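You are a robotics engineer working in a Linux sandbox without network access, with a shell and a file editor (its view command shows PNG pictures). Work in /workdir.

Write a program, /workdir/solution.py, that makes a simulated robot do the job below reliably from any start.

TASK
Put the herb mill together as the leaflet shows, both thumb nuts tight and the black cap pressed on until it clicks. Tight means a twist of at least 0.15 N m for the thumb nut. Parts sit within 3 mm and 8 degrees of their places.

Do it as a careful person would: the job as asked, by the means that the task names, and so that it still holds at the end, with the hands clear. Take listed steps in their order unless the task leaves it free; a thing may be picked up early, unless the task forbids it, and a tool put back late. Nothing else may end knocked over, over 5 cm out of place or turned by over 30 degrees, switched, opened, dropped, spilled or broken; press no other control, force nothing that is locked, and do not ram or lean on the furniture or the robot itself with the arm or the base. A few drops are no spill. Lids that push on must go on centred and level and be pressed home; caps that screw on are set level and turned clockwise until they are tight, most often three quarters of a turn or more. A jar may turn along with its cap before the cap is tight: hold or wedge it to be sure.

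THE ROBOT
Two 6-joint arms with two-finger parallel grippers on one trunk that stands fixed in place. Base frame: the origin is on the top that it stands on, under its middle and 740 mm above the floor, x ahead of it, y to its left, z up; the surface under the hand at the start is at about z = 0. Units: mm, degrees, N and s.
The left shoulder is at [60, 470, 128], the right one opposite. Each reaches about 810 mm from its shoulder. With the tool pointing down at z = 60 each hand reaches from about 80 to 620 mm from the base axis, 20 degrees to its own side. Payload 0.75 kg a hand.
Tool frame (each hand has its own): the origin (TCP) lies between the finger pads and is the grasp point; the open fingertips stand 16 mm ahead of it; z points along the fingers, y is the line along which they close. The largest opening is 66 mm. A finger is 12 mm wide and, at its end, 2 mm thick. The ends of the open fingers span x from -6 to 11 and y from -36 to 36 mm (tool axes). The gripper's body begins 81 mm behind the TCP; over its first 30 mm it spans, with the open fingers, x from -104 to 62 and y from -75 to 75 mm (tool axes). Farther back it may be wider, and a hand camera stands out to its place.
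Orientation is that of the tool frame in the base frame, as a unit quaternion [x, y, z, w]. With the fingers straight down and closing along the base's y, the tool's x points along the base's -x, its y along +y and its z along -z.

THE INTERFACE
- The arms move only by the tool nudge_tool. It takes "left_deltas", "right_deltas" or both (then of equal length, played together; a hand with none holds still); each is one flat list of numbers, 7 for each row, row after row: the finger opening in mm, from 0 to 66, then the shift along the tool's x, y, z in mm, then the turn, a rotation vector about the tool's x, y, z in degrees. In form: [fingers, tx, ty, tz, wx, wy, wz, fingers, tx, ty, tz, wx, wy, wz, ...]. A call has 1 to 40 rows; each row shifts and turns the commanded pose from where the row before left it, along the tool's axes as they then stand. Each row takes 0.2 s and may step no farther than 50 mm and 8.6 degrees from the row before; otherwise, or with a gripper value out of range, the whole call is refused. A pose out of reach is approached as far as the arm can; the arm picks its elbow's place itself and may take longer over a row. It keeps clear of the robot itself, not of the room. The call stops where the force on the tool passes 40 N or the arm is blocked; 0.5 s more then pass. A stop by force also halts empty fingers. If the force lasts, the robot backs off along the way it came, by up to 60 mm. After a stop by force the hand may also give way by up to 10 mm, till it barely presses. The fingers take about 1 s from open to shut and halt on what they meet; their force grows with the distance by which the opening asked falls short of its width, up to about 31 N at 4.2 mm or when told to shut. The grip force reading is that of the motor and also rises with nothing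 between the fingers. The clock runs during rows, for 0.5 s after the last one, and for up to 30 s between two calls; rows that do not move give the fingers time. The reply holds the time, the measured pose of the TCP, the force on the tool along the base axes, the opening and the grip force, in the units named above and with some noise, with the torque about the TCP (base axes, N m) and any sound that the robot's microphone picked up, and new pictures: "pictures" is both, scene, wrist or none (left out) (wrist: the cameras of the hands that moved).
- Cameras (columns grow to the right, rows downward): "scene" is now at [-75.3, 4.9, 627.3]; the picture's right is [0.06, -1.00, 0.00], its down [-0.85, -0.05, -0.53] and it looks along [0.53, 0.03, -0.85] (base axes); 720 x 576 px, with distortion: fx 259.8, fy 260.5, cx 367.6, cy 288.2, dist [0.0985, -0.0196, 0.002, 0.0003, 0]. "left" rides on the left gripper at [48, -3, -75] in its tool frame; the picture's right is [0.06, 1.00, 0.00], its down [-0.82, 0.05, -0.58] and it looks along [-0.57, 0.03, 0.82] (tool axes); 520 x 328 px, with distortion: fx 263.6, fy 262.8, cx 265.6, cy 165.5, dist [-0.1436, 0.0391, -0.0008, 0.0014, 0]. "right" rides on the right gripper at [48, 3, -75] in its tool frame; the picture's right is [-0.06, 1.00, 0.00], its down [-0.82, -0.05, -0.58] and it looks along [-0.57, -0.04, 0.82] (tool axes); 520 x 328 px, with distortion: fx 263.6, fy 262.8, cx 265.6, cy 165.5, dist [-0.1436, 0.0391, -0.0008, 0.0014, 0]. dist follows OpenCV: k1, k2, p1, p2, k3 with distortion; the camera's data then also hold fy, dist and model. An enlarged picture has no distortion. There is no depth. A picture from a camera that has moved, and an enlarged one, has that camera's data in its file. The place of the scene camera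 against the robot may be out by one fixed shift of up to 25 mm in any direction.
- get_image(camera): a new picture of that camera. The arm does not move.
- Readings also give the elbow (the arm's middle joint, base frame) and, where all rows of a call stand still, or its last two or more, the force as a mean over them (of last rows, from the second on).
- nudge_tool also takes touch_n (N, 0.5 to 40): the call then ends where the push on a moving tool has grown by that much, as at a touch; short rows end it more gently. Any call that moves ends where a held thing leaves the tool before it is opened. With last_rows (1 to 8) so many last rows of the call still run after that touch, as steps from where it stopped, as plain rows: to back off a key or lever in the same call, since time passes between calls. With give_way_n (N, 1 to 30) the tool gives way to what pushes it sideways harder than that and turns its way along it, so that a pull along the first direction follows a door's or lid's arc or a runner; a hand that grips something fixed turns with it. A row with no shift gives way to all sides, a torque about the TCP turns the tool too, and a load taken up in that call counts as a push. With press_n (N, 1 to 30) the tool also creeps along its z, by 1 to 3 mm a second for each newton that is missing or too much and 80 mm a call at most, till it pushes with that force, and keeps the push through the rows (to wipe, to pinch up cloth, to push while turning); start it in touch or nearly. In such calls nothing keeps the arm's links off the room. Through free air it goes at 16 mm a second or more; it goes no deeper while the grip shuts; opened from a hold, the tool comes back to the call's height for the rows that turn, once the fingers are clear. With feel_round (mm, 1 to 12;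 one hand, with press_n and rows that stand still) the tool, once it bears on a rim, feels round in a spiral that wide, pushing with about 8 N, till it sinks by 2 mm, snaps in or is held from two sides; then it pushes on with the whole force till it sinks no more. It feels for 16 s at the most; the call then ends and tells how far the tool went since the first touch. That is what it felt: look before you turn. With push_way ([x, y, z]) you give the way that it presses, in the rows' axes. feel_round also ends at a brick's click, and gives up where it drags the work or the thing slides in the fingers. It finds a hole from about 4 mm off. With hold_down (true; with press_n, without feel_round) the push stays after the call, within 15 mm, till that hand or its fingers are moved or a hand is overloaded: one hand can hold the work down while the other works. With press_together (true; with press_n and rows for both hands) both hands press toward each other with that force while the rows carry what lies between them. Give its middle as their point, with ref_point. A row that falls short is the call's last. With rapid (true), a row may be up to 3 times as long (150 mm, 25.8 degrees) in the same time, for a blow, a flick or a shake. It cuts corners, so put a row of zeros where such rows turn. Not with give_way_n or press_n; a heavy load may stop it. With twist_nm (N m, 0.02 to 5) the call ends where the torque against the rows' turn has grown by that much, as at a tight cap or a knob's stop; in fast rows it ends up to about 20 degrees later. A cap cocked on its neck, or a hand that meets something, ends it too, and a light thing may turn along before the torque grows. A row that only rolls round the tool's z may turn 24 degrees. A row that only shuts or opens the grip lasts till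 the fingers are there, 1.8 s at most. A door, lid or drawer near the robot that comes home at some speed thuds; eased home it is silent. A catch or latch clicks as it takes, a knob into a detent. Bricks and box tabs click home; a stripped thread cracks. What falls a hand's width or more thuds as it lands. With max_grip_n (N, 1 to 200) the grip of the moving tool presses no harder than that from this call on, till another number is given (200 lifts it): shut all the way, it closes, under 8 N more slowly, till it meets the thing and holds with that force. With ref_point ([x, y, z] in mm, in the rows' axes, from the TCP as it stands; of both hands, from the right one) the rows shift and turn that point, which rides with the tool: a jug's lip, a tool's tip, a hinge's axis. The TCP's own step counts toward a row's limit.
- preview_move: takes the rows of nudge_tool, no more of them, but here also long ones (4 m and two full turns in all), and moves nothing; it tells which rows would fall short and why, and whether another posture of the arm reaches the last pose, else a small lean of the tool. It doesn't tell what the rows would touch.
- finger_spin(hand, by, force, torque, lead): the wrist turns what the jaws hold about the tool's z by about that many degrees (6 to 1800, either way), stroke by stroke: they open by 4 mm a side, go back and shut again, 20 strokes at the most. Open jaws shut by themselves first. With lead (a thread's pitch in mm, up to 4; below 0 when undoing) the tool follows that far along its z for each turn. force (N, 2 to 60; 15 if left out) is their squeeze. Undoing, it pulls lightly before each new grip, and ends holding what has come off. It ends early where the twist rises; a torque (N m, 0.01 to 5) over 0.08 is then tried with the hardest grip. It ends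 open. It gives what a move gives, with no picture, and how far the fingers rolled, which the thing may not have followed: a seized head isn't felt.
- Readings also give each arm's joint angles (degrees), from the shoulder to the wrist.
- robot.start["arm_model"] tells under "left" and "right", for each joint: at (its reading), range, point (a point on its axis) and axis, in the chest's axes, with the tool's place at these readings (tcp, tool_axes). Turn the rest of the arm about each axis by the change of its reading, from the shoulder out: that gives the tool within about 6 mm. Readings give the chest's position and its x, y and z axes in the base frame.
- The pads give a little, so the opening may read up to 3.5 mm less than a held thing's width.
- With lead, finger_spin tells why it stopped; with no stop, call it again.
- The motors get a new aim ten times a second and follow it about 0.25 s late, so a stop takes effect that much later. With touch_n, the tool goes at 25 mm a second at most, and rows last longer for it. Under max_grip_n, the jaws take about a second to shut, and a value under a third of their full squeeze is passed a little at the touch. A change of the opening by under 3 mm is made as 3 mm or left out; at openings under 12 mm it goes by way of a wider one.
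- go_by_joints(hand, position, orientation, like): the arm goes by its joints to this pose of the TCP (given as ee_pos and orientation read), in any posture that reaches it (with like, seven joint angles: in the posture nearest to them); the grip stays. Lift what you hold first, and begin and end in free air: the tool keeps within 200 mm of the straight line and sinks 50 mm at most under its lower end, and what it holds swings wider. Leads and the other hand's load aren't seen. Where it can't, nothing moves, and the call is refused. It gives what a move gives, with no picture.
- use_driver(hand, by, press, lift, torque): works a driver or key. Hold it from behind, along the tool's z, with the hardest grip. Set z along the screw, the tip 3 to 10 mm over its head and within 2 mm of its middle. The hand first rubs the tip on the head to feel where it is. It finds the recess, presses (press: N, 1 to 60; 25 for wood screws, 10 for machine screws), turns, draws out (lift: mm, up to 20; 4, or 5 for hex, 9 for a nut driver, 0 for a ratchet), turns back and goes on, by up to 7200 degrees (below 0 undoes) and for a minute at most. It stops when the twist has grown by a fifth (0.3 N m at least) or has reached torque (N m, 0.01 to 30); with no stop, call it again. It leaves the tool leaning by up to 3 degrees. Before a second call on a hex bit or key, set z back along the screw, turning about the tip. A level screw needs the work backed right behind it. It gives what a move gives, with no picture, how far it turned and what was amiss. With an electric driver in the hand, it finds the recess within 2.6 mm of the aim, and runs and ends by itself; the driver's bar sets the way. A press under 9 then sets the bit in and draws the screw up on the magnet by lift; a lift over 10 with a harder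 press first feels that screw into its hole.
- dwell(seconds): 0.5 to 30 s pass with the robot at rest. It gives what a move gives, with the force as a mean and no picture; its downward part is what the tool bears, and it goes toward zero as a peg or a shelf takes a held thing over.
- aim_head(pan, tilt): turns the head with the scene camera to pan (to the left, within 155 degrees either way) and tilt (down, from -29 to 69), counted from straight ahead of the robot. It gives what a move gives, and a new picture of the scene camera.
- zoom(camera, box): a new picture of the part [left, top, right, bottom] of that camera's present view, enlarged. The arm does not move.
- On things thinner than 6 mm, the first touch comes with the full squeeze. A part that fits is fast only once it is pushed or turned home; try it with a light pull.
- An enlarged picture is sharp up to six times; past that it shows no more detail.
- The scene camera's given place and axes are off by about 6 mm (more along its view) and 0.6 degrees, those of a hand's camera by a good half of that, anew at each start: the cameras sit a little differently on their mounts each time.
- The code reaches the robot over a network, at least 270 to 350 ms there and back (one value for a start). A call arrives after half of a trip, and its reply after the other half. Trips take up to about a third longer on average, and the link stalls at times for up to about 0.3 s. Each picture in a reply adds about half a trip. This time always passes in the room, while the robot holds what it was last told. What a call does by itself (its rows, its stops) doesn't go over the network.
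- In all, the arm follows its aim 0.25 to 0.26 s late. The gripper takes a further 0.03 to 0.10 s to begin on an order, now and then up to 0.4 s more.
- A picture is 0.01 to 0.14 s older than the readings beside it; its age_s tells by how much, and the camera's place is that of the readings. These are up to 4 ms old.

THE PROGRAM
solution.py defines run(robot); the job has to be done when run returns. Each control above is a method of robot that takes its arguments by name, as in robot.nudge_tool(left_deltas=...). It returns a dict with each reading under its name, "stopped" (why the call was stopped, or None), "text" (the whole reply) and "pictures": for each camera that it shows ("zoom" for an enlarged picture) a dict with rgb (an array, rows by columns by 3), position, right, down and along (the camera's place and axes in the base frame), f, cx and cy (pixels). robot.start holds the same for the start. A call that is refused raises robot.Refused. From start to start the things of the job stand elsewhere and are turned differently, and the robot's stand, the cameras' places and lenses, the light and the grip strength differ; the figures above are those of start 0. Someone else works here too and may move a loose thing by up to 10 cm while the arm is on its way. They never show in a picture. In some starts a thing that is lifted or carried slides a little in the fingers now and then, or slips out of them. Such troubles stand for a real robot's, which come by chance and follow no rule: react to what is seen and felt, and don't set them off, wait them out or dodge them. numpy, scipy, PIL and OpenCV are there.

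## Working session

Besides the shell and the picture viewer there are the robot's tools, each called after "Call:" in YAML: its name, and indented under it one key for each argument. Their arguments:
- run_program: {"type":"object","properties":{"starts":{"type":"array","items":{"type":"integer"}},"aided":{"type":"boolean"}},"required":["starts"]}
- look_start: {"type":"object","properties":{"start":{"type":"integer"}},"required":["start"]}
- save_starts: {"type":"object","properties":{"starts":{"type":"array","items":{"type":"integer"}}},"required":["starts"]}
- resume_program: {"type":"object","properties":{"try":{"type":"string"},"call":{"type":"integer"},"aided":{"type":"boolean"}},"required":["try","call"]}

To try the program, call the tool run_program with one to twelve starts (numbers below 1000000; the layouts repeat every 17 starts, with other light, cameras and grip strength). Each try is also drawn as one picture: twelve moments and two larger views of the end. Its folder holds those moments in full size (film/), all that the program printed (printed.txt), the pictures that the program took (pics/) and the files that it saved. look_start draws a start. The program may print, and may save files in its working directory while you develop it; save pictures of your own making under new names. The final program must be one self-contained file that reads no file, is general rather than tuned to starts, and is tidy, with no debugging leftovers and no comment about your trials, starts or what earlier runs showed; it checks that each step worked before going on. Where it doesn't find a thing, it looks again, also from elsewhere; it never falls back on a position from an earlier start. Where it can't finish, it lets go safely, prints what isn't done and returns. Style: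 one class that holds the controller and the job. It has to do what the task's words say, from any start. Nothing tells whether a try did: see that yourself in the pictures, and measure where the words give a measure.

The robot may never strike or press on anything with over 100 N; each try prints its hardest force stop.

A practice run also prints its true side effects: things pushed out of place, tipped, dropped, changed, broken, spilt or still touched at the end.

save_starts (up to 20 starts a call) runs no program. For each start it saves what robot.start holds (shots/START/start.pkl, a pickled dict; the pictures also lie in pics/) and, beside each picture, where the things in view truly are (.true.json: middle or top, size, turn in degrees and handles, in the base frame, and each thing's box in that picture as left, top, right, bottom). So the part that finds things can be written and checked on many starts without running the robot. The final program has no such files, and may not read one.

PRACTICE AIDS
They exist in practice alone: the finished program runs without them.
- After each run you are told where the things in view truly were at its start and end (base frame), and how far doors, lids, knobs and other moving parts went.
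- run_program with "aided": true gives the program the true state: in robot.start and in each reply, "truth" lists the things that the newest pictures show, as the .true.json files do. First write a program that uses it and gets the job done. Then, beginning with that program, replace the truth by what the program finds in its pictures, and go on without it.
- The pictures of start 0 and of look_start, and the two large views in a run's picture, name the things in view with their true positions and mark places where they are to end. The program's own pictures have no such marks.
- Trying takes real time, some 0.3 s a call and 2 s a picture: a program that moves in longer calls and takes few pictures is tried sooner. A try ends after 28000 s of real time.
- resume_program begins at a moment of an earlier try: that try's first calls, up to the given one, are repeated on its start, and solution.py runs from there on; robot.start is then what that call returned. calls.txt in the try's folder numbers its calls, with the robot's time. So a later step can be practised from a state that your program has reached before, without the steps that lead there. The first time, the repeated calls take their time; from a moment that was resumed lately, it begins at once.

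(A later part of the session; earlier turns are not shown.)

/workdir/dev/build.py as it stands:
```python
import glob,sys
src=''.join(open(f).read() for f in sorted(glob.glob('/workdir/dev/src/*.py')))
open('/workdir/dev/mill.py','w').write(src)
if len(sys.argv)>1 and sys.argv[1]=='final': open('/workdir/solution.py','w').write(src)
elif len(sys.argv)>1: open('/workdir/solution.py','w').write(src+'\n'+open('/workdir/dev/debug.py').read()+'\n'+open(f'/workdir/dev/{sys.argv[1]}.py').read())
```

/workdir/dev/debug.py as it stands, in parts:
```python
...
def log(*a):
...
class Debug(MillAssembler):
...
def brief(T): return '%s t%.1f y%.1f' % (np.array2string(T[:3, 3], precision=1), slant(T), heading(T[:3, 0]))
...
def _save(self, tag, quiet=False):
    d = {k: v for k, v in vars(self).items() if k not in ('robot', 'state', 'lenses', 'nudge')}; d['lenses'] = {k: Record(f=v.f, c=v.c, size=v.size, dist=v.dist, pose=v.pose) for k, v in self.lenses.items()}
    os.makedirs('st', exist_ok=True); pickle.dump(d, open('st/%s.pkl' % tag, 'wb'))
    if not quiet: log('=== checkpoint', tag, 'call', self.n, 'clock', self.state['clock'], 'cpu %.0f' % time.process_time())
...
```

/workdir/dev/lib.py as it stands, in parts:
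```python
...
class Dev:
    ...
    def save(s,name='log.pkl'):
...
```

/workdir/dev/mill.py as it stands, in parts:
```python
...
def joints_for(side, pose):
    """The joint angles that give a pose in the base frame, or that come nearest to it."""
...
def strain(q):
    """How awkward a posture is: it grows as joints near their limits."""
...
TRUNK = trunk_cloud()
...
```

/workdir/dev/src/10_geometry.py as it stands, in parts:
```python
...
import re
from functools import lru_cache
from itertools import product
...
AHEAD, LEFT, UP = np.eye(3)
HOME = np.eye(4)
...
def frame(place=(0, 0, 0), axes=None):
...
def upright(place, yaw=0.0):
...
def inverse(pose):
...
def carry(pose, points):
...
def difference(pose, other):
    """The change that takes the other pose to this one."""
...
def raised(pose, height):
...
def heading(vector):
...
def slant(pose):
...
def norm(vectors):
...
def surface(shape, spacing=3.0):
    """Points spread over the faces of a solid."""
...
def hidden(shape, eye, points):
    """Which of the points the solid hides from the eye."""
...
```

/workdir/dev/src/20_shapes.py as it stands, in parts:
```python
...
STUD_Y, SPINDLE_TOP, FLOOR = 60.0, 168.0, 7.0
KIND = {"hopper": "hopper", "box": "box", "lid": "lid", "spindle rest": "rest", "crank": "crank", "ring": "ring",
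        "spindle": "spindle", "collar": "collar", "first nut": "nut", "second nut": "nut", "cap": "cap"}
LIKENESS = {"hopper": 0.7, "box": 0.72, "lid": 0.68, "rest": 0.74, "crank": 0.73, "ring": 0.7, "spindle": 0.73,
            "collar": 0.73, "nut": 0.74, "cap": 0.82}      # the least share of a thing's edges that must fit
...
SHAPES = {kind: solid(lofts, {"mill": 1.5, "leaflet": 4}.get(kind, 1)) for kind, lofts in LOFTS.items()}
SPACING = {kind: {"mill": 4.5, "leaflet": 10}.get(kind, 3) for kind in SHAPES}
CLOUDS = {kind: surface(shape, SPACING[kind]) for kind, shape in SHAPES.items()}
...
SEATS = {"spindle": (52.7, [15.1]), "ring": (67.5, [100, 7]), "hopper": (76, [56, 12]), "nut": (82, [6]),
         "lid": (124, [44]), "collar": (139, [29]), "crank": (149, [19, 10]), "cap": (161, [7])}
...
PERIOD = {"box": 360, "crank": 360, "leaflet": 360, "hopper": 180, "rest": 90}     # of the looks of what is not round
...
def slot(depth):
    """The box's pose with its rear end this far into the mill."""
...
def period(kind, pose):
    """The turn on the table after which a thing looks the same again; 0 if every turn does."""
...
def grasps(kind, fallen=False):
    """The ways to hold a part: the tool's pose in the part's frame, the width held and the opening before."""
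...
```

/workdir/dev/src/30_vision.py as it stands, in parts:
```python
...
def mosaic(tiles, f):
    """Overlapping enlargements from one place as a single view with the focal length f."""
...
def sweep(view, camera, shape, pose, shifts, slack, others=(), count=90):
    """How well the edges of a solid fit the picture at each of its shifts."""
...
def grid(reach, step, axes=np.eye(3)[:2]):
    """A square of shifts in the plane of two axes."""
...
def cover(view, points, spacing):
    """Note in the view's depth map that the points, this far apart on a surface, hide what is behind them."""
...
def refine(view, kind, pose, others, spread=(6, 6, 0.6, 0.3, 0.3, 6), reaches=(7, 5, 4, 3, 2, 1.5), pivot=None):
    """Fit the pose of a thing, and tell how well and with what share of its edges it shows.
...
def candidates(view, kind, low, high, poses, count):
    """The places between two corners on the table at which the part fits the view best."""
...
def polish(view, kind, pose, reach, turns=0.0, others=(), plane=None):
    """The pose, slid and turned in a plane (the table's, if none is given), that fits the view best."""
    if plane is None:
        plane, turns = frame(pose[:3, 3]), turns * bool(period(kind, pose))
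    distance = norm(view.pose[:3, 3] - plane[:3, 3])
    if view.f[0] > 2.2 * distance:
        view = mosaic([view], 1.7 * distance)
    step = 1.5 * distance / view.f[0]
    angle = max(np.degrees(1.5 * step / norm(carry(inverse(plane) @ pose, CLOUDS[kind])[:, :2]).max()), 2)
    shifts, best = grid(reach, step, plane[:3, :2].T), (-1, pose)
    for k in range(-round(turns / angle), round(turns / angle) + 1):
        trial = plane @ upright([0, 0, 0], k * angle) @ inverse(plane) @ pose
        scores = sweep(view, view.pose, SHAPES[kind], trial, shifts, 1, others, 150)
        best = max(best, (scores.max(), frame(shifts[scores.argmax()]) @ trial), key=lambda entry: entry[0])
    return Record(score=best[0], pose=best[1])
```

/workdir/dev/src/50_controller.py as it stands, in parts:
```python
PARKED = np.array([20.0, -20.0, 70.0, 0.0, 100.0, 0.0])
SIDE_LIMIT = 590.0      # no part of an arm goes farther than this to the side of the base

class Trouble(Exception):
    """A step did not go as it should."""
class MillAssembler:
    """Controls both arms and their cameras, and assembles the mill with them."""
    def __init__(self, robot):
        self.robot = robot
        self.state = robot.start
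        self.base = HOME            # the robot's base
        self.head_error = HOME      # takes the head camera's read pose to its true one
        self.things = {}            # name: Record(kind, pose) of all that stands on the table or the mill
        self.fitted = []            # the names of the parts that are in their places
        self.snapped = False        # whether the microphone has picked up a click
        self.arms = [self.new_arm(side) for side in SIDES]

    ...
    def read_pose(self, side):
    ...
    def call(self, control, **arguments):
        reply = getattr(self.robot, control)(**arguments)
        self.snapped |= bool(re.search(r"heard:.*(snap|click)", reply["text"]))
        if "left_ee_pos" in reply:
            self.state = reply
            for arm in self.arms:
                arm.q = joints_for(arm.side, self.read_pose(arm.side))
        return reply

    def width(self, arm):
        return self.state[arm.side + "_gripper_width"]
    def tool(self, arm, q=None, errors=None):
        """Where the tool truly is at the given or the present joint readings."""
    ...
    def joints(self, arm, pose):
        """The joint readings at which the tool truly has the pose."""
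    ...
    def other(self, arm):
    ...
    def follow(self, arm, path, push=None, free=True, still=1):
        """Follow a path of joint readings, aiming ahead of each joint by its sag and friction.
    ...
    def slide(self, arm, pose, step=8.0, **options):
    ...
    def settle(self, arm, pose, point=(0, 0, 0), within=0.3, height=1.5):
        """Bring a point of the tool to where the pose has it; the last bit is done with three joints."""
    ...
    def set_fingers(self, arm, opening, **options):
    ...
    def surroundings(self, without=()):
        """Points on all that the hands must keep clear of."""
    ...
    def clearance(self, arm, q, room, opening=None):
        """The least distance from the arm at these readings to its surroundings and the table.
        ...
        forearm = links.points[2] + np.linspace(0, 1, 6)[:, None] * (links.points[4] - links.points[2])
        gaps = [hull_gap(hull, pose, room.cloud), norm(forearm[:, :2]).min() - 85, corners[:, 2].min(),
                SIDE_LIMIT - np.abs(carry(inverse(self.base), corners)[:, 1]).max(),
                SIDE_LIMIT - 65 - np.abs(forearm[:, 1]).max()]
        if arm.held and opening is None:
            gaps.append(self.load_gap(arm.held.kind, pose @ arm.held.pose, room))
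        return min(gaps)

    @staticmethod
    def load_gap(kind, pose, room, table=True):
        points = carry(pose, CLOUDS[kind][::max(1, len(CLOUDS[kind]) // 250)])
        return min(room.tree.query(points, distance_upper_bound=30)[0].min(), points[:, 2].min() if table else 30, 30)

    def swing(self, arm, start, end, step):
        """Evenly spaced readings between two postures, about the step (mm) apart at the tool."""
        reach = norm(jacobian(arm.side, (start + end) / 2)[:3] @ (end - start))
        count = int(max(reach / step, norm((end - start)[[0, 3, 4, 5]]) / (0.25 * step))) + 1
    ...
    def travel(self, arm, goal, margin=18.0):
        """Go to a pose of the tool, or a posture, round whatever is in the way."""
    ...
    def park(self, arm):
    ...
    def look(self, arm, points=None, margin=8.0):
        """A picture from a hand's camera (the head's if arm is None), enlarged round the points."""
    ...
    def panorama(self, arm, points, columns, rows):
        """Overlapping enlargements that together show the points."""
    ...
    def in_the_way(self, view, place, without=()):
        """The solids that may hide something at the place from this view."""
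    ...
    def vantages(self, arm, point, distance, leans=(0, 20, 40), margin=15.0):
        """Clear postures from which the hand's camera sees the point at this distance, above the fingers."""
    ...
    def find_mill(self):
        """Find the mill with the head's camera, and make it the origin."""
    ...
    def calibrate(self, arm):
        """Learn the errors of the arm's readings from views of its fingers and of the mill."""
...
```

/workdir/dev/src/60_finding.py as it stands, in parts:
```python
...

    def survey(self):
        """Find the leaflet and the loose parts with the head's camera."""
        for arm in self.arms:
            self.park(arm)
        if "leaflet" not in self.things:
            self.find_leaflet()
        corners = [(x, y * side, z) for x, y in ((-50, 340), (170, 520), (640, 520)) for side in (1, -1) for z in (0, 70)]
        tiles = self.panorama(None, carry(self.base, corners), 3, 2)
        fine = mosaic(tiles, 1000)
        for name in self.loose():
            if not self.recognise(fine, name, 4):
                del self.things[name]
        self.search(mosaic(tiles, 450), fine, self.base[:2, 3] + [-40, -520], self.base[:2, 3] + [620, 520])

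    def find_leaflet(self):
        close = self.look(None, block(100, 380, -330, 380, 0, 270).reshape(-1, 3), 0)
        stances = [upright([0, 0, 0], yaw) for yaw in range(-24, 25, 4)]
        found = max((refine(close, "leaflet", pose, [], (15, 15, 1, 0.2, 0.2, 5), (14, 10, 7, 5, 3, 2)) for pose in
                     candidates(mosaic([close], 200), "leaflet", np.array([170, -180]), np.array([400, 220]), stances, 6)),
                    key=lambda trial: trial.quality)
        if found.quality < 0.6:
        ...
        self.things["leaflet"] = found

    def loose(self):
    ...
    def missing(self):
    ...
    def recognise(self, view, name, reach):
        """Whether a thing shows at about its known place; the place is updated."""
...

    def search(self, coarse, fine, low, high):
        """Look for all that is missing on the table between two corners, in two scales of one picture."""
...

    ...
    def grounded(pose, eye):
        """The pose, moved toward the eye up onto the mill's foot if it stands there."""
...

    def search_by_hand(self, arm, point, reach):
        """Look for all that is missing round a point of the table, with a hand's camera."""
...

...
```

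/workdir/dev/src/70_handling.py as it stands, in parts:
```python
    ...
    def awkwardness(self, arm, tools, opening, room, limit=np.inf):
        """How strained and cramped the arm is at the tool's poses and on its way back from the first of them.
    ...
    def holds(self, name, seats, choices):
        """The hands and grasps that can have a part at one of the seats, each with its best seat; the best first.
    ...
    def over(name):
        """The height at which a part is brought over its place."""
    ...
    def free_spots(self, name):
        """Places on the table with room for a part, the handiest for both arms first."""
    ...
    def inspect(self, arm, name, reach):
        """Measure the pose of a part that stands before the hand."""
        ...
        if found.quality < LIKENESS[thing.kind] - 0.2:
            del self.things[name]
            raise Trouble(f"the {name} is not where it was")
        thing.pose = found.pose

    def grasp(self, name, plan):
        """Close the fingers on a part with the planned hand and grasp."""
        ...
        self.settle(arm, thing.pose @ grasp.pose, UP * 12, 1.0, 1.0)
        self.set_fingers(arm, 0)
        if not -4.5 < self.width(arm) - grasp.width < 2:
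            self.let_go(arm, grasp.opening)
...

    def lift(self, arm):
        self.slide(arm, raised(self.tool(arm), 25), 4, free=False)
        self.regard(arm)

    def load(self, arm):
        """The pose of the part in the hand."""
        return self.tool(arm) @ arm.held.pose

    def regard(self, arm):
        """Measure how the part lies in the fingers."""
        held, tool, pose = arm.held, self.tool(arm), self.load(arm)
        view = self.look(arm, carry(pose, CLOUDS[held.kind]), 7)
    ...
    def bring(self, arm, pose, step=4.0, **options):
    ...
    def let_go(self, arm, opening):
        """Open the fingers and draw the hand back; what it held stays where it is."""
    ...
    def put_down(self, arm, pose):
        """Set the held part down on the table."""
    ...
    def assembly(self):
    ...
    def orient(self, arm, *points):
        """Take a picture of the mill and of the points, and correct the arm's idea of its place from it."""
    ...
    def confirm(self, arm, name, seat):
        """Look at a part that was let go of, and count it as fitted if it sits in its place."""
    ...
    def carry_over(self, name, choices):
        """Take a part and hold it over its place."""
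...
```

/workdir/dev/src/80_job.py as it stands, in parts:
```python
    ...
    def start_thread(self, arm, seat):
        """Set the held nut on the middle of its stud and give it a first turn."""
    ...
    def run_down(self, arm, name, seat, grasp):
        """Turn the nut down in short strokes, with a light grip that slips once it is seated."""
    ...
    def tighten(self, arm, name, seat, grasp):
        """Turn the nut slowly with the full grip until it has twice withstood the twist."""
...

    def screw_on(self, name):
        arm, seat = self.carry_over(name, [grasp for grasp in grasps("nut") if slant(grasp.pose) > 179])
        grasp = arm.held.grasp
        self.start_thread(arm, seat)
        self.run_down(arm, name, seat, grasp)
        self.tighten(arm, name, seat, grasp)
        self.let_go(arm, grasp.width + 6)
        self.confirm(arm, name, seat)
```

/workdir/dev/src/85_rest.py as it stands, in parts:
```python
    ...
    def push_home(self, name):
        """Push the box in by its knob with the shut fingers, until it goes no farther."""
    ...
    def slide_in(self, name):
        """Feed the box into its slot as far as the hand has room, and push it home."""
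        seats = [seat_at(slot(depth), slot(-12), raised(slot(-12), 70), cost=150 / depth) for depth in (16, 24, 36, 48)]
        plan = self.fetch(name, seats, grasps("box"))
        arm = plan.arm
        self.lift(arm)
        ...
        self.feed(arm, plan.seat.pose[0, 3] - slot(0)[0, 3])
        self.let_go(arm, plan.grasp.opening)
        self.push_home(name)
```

View /workdir/m.png

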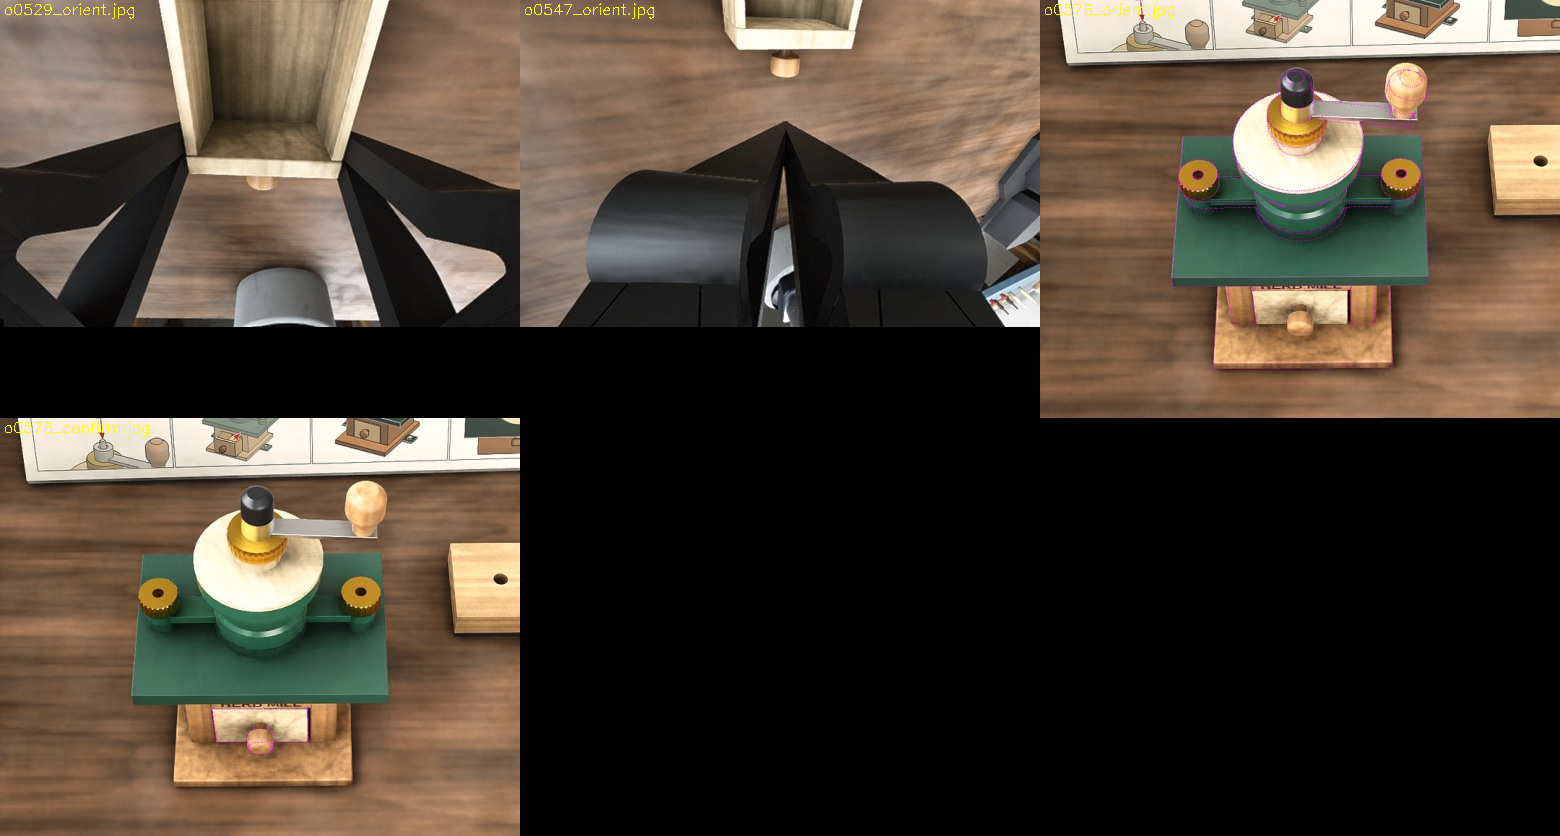

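```bash
cd /workdir/dev; python3 - <<'E'
def sub(f,a,b,n=1):
    s=open('src/'+f).read(); assert s.count(a)>=1,(f,a); open('src/'+f,'w').write(s.replace(a,b) if n==0 else s.replace(a,b,n))
def between(f,a,b,new):
    s=open('src/'+f).read(); i=s.index(a); j=s.index(b,i) if b else len(s); open('src/'+f,'w').write(s[:i]+new+s[j:])
sub('30_vision.py','plane, turns = frame(pose[:3, 3]), turns','plane, turns = frame(carry(pose, CLOUDS[kind].mean(0))), turns')
sub('50_controller.py','''        self.snapped = False ''','''        self.vacant = []            # the places at which a part was expected, but did not show from close by
        self.last_held = np.zeros(3)    # where a part was last known to be in a hand
        self.snapped = False ''')
sub('50_controller.py','''                arm.q = joints_for(arm.side, self.read_pose(arm.side))
''','''                arm.q = joints_for(arm.side, self.read_pose(arm.side))
                if arm.held:
                    self.last_held = self.load(arm)[:3, 3]
''')
between('60_finding.py','    def survey(','    def find_leaflet','''    def survey(self, fallen=False):
        """Find the leaflet and the loose parts, if need be the fallen ones too, with the head's camera."""
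        for arm in self.arms:
            self.park(arm)
        if "leaflet" not in self.things:
            self.find_leaflet()
        corners = [(x, y * side, z) for x, y in ((-50, 340), (170, 520), (640, 520)) for side in (1, -1) for z in (0, 70)]
        tiles = self.panorama(None, carry(self.base, corners), 3, 2)
        fine = mosaic(tiles, 1000)
        for name in self.loose():
            if not self.recognise(fine, name, 4):
                del self.things[name]
        self.search(mosaic(tiles, 450), fine, self.base[:2, 3] + [-40, -520], self.base[:2, 3] + [620, 520], fallen)

''')
between('60_finding.py','    def search(self','    @staticmethod','''    def search(self, coarse, fine, low, high, fallen):
        """Look for all that is missing on the table between two corners, in two scales of one picture."""
        cover(coarse, carry(self.base, TRUNK[TRUNK[:, 2] < 170]), 12)
        for shape, pose in fine.screens:
            cover(coarse, carry(pose, surface(shape, 2)), 2)
        for thing in self.things.values():
            cover(coarse, carry(thing.pose, CLOUDS[thing.kind]), SPACING[thing.kind])
        for name in self.missing():
            kind, found = KIND[name], []
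            for stance in stances(kind) if fallen and name in ORDER else [HOME]:
                rough = []
                poses = [upright([0, 0, 0], yaw) @ stance for yaw in range(0, period(kind, stance) or 1, 12)]
                for pose in candidates(coarse, kind, low, high, poses, 16):
                    pose = self.grounded(pose, fine.pose[:3, 3])
                    rough.append(polish(fine, kind, pose, 6, 8, self.in_the_way(fine, pose[:3, 3])))
                found += [refine(fine, kind, trial.pose, self.in_the_way(fine, trial.pose[:3, 3]), reaches=(3, 2, 2, 1.5))
                          for trial in sorted(rough, key=lambda trial: -trial.score)[:5]]
            room = self.surroundings()
            found = [trial for trial in found if self.believable(trial)
                     and np.mean(room.tree.query(carry(trial.pose, CLOUDS[kind]))[0] < 3) < 0.12]
            if found:
                self.things[name] = max(found, key=lambda trial: trial.quality + 0.2 * trial.share)
                cover(coarse, carry(self.things[name].pose, CLOUDS[kind]), SPACING[kind])

    def believable(self, trial):
        doubts = sum(norm(trial.pose[:3, 3] - place) < 8 for place in self.vacant)
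        return trial.share > 0.45 and trial.quality > LIKENESS[trial.kind] + 0.08 * doubts

''')
between('60_finding.py','    def search_by_hand(',None,'''    def search_mill(self, name):
        """Look for a part in its place on the mill, and over it."""
        kind, view = KIND[name], self.orient(None)
        others, rough = [(self.assembly(), HOME)], []
        shifts = np.concatenate([grid(3, 1.5) + UP * rise for rise in np.arange(0, SEATS[kind][1][0] + 3, 1.5)])
        places = np.unique([seat.pose[:3, 3] for seat in self.seats(name)], axis=0)
        for place, yaw in product(places, range(0, PERIOD.get(kind, 1), 8)):
            scores = sweep(view, view.pose, SHAPES[kind], upright(place, yaw), shifts, 2, others, 150)
            rough += [(scores[k], upright(place + shifts[k], yaw)) for k in np.argsort(-scores)[:3]]
        found = max((refine(view, kind, pose, others, (1.5, 1.5, 2, 5, 5, 5)) for _, pose in
                     sorted(rough, key=lambda trial: -trial[0])[:6]), key=lambda trial: trial.quality)
        if self.believable(found):
            self.things[name] = found

    def search_by_hand(self, arm, point, reach, fallen):
        """Look for all that is missing round a point of the table, with a hand's camera."""
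        def blind(q):
            eye = (self.tool(arm, q) @ arm.mount)[:3, 3]
            spots = point + grid(reach, reach / 4) + UP * 8
            return np.mean(hidden(SHAPES["mill"], eye, spots) | hidden(SHAPES["leaflet"], *(
                carry(inverse(self.things["leaflet"].pose), p) for p in (eye, spots)))) + 0.03 * strain(q)

        postures = [q for q in self.vantages(arm, point, 300, (-30, -15, 0, 15, 30), 25) if self.tool(arm, q)[2, 3] > 150]
        if postures:
            self.set_fingers(arm, 66)
            self.travel(arm, min(postures, key=blind))
            view = self.look(arm, point + grid(reach, reach), 15)
            self.search(mosaic([view], 190), view, point[:2] - reach, point[:2] + reach, fallen)

    def find_all(self, fallen=False):
        """Look for the missing parts with the hands' cameras: round the mill first, then all over the table."""
        spots = [self.base[:2, 3] + (x, y) for x in (380, 220, 530, 60) for y in (100, -100, 280, -280, 440, -440)]
        spots.sort(key=lambda spot: norm(spot - self.last_held[:2]))
        for spot in [(100, 50), (100, -50), (0, 110), (0, -110), *spots]:
            if not set(self.missing()) & set(ORDER):
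                return
            arm = self.arms[int(spot[1] < 0)]
            self.park(self.other(arm))
            self.search_by_hand(arm, np.r_[spot, 0], 100, fallen)
''')
sub('20_shapes.py','KIND = {','ORDER = ["spindle", "ring", "hopper", "first nut", "second nut", "lid", "collar", "crank", "cap", "box"]\nKIND = {')
sub('70_handling.py','''            del self.things[name]
            raise Trouble(f"the {name} is not where it was")''','''            self.vacant.append(self.things.pop(name).pose[:3, 3])
            raise Trouble(f"the {name} is not where it was")''')
between('70_handling.py','    def grasp(self','        self.set_fingers(arm, 0)\n','''    def approach(self, name, plan):
        """Bring the open fingers round a part with the planned hand and grasp."""
        arm, grasp, thing = plan.arm, plan.grasp, self.things[name]
        self.park(self.other(arm))
        self.set_fingers(arm, grasp.opening)
        self.travel(arm, thing.pose @ grasp.pose @ frame(UP * -45))
        self.inspect(arm, name, 14)
        self.slide(arm, thing.pose @ grasp.pose @ frame(UP * -18))
        self.inspect(arm, name, 4)
        self.slide(arm, thing.pose @ grasp.pose, 4)
        self.settle(arm, thing.pose @ grasp.pose, UP * 12, 1.0, 1.0)

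    def grasp(self, name, plan):
        arm, grasp, thing = plan.arm, plan.grasp, self.things[name]
        self.approach(name, plan)
''')
between('70_handling.py','    def lift(self','    def load(','''    def lift(self, arm):
        """Raise the held part from where it stands; if that is on the spindle or in the slot, it is taken off first."""
        pose, rise = self.load(arm), 25
        if arm.held.kind == "box" and abs(pose[1, 3]) < 8 and slot(-10)[0, 3] < pose[0, 3] < 0:
            self.bring(arm, frame(AHEAD * (slot(-12) - pose)[0, 3]) @ pose, free=False)
        elif arm.held.kind != "box" and norm(pose[:2, 3]) < 10:
            rise = max(rise, self.over(arm.held.name) - pose[2, 3])
        self.slide(arm, raised(self.tool(arm), rise), 4, free=False)
        self.regard(arm)

''')
between('80_job.py','    def screw_on(',None,'''    def screw_on(self, name):
        """Set a nut on a free stud, unless it has caught the thread of one already, and turn it tight."""
        choices, seats = [grasp for grasp in grasps("nut") if slant(grasp.pose) > 179], self.seats(name)
        pose = self.things[name].pose
        caught = [seat for seat in seats if norm((pose - seat.pose)[:3, 3]) < 5 and slant(pose) < 6]
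        if caught:
            plan = self.holds(name, caught, choices)[0]
            arm, seat, grasp = plan.arm, plan.seat.pose, plan.grasp
            self.things[name].pose = frame(pose[:3, 3], seat[:3, :3])
            self.approach(name, plan)
        else:
            arm, seat = self.carry_over(name, choices)
            grasp = arm.held.grasp
            self.start_thread(arm, seat)
        self.run_down(arm, name, seat, grasp)
        self.tighten(arm, name, seat, grasp)
        self.let_go(arm, grasp.width + 6)
        self.confirm(arm, name, seat)
''')
sub('85_rest.py','''        """Feed the box into its slot as far as the hand has room, and push it home."""
''','''        """Feed the box into its slot as far as the hand has room, and push it home."""
        if abs(self.things[name].pose[1, 3]) < 4 and slot(8)[0, 3] < self.things[name].pose[0, 3] < 0:
            return self.push_home(name)
''')
sub('85_rest.py','''        self.let_go(arm, plan.grasp.opening)
        self.push_home(name)''','''        self.let_go(arm, plan.grasp.opening)
        return self.push_home(name)''')
open('src/90_run.py','w').write('''
    # ------------------------------------------------------ the whole job

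    def put_back(self, arm):
        """Stand the held part on a free spot of the table."""
        name, kind = arm.held.name, arm.held.kind
        self.lift(arm)
        room = self.surroundings()
        hold = Record(pose=inverse(arm.held.pose), opening=arm.held.grasp.opening, cost=0)
        for stance, spot in product(stances(kind), self.free_spots(name)[:60]):
            stops = [upright(spot, yaw) @ stance for yaw in range(0, 360, 30)]
            costs = [self.awkwardness(arm, [stop @ hold.pose], hold.opening, room) for stop in stops]
            if min(costs) < 5:
                return self.put_down(arm, stops[np.argmin(costs)])
        raise Trouble(f"there is no place to put the {name} down")

    def withdraw(self, arm):
        """Draw the empty hand back from what it is near, and raise it over all that may lie on the table."""
        room = self.surroundings()
        if self.clearance(arm, arm.q, room) < 15:
            self.let_go(arm, min(self.width(arm) + 6, 66) if arm.opening < self.width(arm) - 1.5 else arm.opening)
        start, path = self.tool(arm), []
        least = min(self.clearance(arm, arm.q, room), 8) - 1
        for rise in range(10, round(150 - start[2, 3]), 10):
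            path.append(self.joints(arm, raised(start, rise)))
            if self.clearance(arm, path[-1], room) < least:
                path.pop()
                break
        if path:
            self.follow(arm, path, free=False)

    def clear_hands(self):
        """Put down whatever is held, and park both arms."""
        for arm in self.arms:
            if arm.held and self.width(arm) < arm.held.grasp.width / 2:
                arm.held = None
            if arm.held:
                try:
                    self.put_back(arm)
                except Trouble as trouble:
                    print(f"While putting a part back, {trouble}.")
            if arm.held:
                self.let_go(arm, arm.held.grasp.opening)
            if np.abs(arm.q - PARKED).max() > 4:
                self.withdraw(arm)
                self.park(arm)

    def take_stock(self, name):
        """Find all loose parts anew, and see whether the one in work has come to sit in its place."""
        self.clear_hands()
        self.survey(fallen=True)
        if name not in self.things and name in KIND and KIND[name] in SEATS:
            self.search_mill(name)
        self.find_all(fallen=True)
        if name in self.things and KIND[name] not in ("nut", "box") and (name != "cap" or self.snapped):
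            pose = self.things[name].pose
            seat = min((seat.pose for seat in self.seats(name)), key=lambda seat: norm(difference(pose, seat)))
            if norm((pose - seat)[:3, 3]) < 5:
                with suppress(Trouble):
                    self.confirm(None, name, seat)

    def fit_part(self, name):
        """Bring a part to its place, starting afresh where something goes wrong."""
        step = {"nut": self.screw_on, "cap": self.press_on, "box": self.slide_in}.get(KIND[name], self.set_on)
        for attempt in range(ATTEMPTS):
            try:
                if attempt or name not in self.things:
                    self.take_stock(name)
                if name not in self.things:
                    raise Trouble(f"the {name} is nowhere to be seen")
                if name not in self.fitted:
                    step(name)
                return
            except Trouble as trouble:
                print(f"Attempt {attempt + 1} at the {name} failed: {trouble}.")
        raise Trouble(f"the {name} could not be fitted")

    def assemble(self):
        self.find_mill()
        self.survey()
        for arm in self.arms:
            self.calibrate(arm)
            self.park(arm)
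        self.find_all()
        for name in ORDER:
            self.fit_part(name)

    def work(self):
        try:
            self.assemble()
        except Trouble as trouble:
            print(f"Giving up: {trouble}.")
        with suppress(Trouble):
            self.clear_hands()
        undone = [name for name in ORDER if name not in self.fitted]
        print(f"Not done: {', '.join(undone)}." if undone else "The herb mill is put together.")


def run(robot):
    MillAssembler(robot).work()
''')
sub('10_geometry.py','from functools','from contextlib import suppress\nfrom functools')
sub('50_controller.py','SIDE_LIMIT =','ATTEMPTS = 6           # at each part\nSIDE_LIMIT =')
E
python3 build.py; cat > t25.py <<'E'
from h import *
for k in sorted(set(KIND.values())): print(k,[(round(slant(s)),round(heading(s[2,:3])),round(s[2,3],1)) for s in stances(k)], len(grasps(k)) if k!='rest' else '')
E
python3 t25.py; cat /workdir/sheet.py
```

```text
box [(0, 0, np.float64(0.0)), (180, 0, np.float64(38.0)), (90, -90, np.float64(29.0)), (90, 90, np.float64(29.0)), (90, 180, np.float64(52.5)), (90, 0, np.float64(52.5))] 140
cap [(0, 0, np.float64(0.0)), (180, 180, np.float64(15.0)), (90, 180, np.float64(8.8)), (136, 180, np.float64(14.3))] 360
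collar [(0, 0, np.float64(0.0)), (180, 180, np.float64(10.0)), (90, 180, np.float64(16.3))] 360
crank [(0, 0, np.float64(0.0)), (74, 93, np.float64(8.7)), (74, -93, np.float64(8.7)), (161, 6, np.float64(14.3)), (152, 51, np.float64(14.8)), (152, -51, np.float64(14.8)), (79, 180, np.float64(64.0))] 215
hopper [(0, 0, np.float64(0.0)), (180, 0, np.float64(48.0)), (77, 76, np.float64(27.3)), (77, 104, np.float64(27.3)), (77, -76, np.float64(27.3)), (77, -104, np.float64(27.3)), (120, 31, np.float64(55.3)), (120, -31, np.float64(55.3)), (120, 149, np.float64(55.3)), (120, -149, np.float64(55.3))] 130
lid [(0, 0, np.float64(0.0)), (180, 180, np.float64(15.0))] 360
nut [(0, 0, np.float64(0.0)), (180, 180, np.float64(14.0)), (44, 180, np.float64(5.0)), (90, 180, np.float64(11.6))] 360
rest [(0, 0, np.float64(0.0)), (180, 180, np.float64(22.0)), (90, 90, np.float64(32.0)), (90, 180, np.float64(32.0)), (90, 0, np.float64(32.0)), (90, -90, np.float64(32.0))] 
ring [(0, 0, np.float64(0.0)), (180, 180, np.float64(20.0)), (90, 180, np.float64(23.0))] 360
spindle [(0, 0, np.float64(0.0)), (97, 180, np.float64(16.6)), (180, 180, np.float64(115.0))] 360
import pickle,json,numpy as np
from PIL import Image
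ims=[]
for s in range(17):
    st=pickle.load(open(f'shots/{s}/start.pkl','rb'))
    t=json.load(open(f'shots/{s}/pics/000_scene.true.json'))['things']
    print(s,st['left_ee_pos'],st['right_ee_pos'],st['chest position'],st['head pan, tilt'],st['pictures']['scene']['position'])
    print('   ',' | '.join(f"{a['name'].split()[-1]} {a['centre'][0]:.0f},{a['centre'][1]:.0f},{a['centre'][2]:.0f} y{a['yaw']:.0f} {a['size']}" if s<4 else f"{a['name'].split()[-1]} {a['centre'][0]:.0f},{a['centre'][1]:.0f},{a['centre'][2]:.0f} y{a['yaw']:.0f}" for a in t))
    ims.append(st['pictures']['scene']['rgb'][90:420,130:610])
ims.append(ims[0]*0)
for k in range(2):
    Image.fromarray(np.vstack([np.hstack(ims[k*9+i*3:k*9+i*3+3]) for i in range(3)])).save(f'sheet{k}.png')
```

View /workdir/sheet0.png

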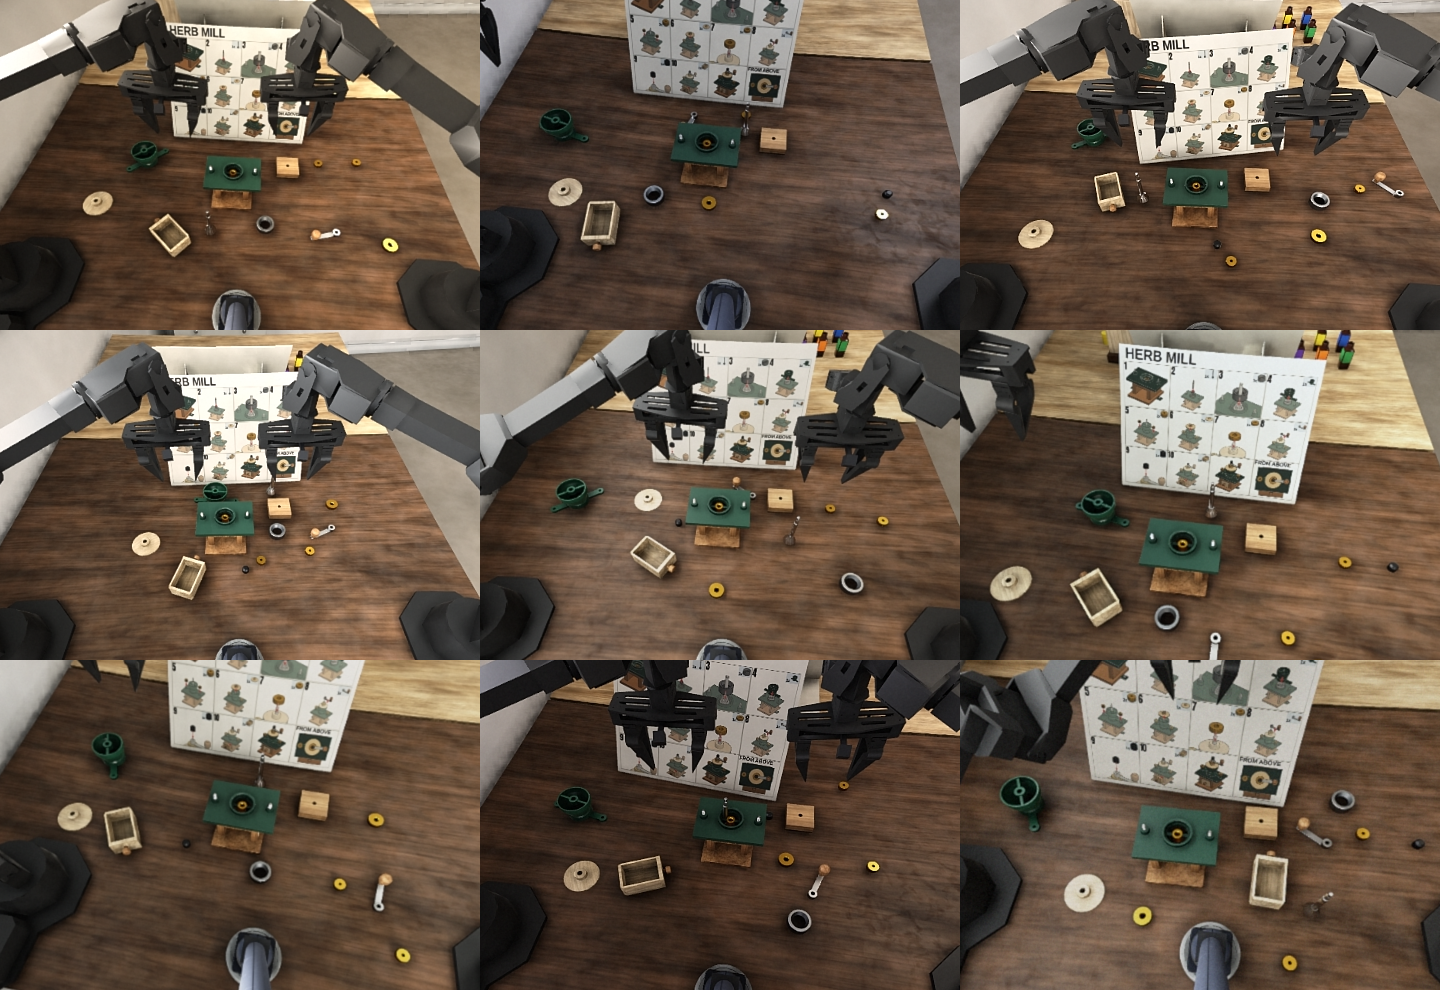

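```bash
cd /workdir/dev; cat >> debug.py <<'E'
_print = print
def print(*a):
    log('PRINT', *a); _print(*a)
def _fit_part(self, name):
    if name == 'spindle': log('missing', self.missing(), [a.errors for a in self.arms]); self.save('ready')
    MillAssembler.fit_part(self, name); self.save(name.replace(' ', '_'))
def _take_stock(self, name):
    self.save('trouble%d' % self.n); MillAssembler.take_stock(self, name)
    log('STOCK', {k: brief(self.things[k].pose) for k in self.loose()}, 'missing', self.missing()); self.save('stock%d' % self.n)
Debug.fit_part, Debug.take_stock = _fit_part, _take_stock
def go(m, names=None):
    try:
        if names is not None: m.assemble = lambda: [m.fit_part(n) for n in names if n not in m.fitted]
        m.work()
    except Exception: log(traceback.format_exc()); print('EXC', traceback.format_exc()[-300:])
E
sed -i "s/if k not in ('robot', 'state', 'lenses', 'nudge')/if k not in ('robot', 'state', 'lenses', 'nudge', 'assemble')/" debug.py
cat > x9.py <<'E'
def run(robot): go(Debug(robot))
E
python3 build.py x9; df -h /workdir | tail -1
```

```text
/dev/vda        252G  2.6G   79G   4% /
```

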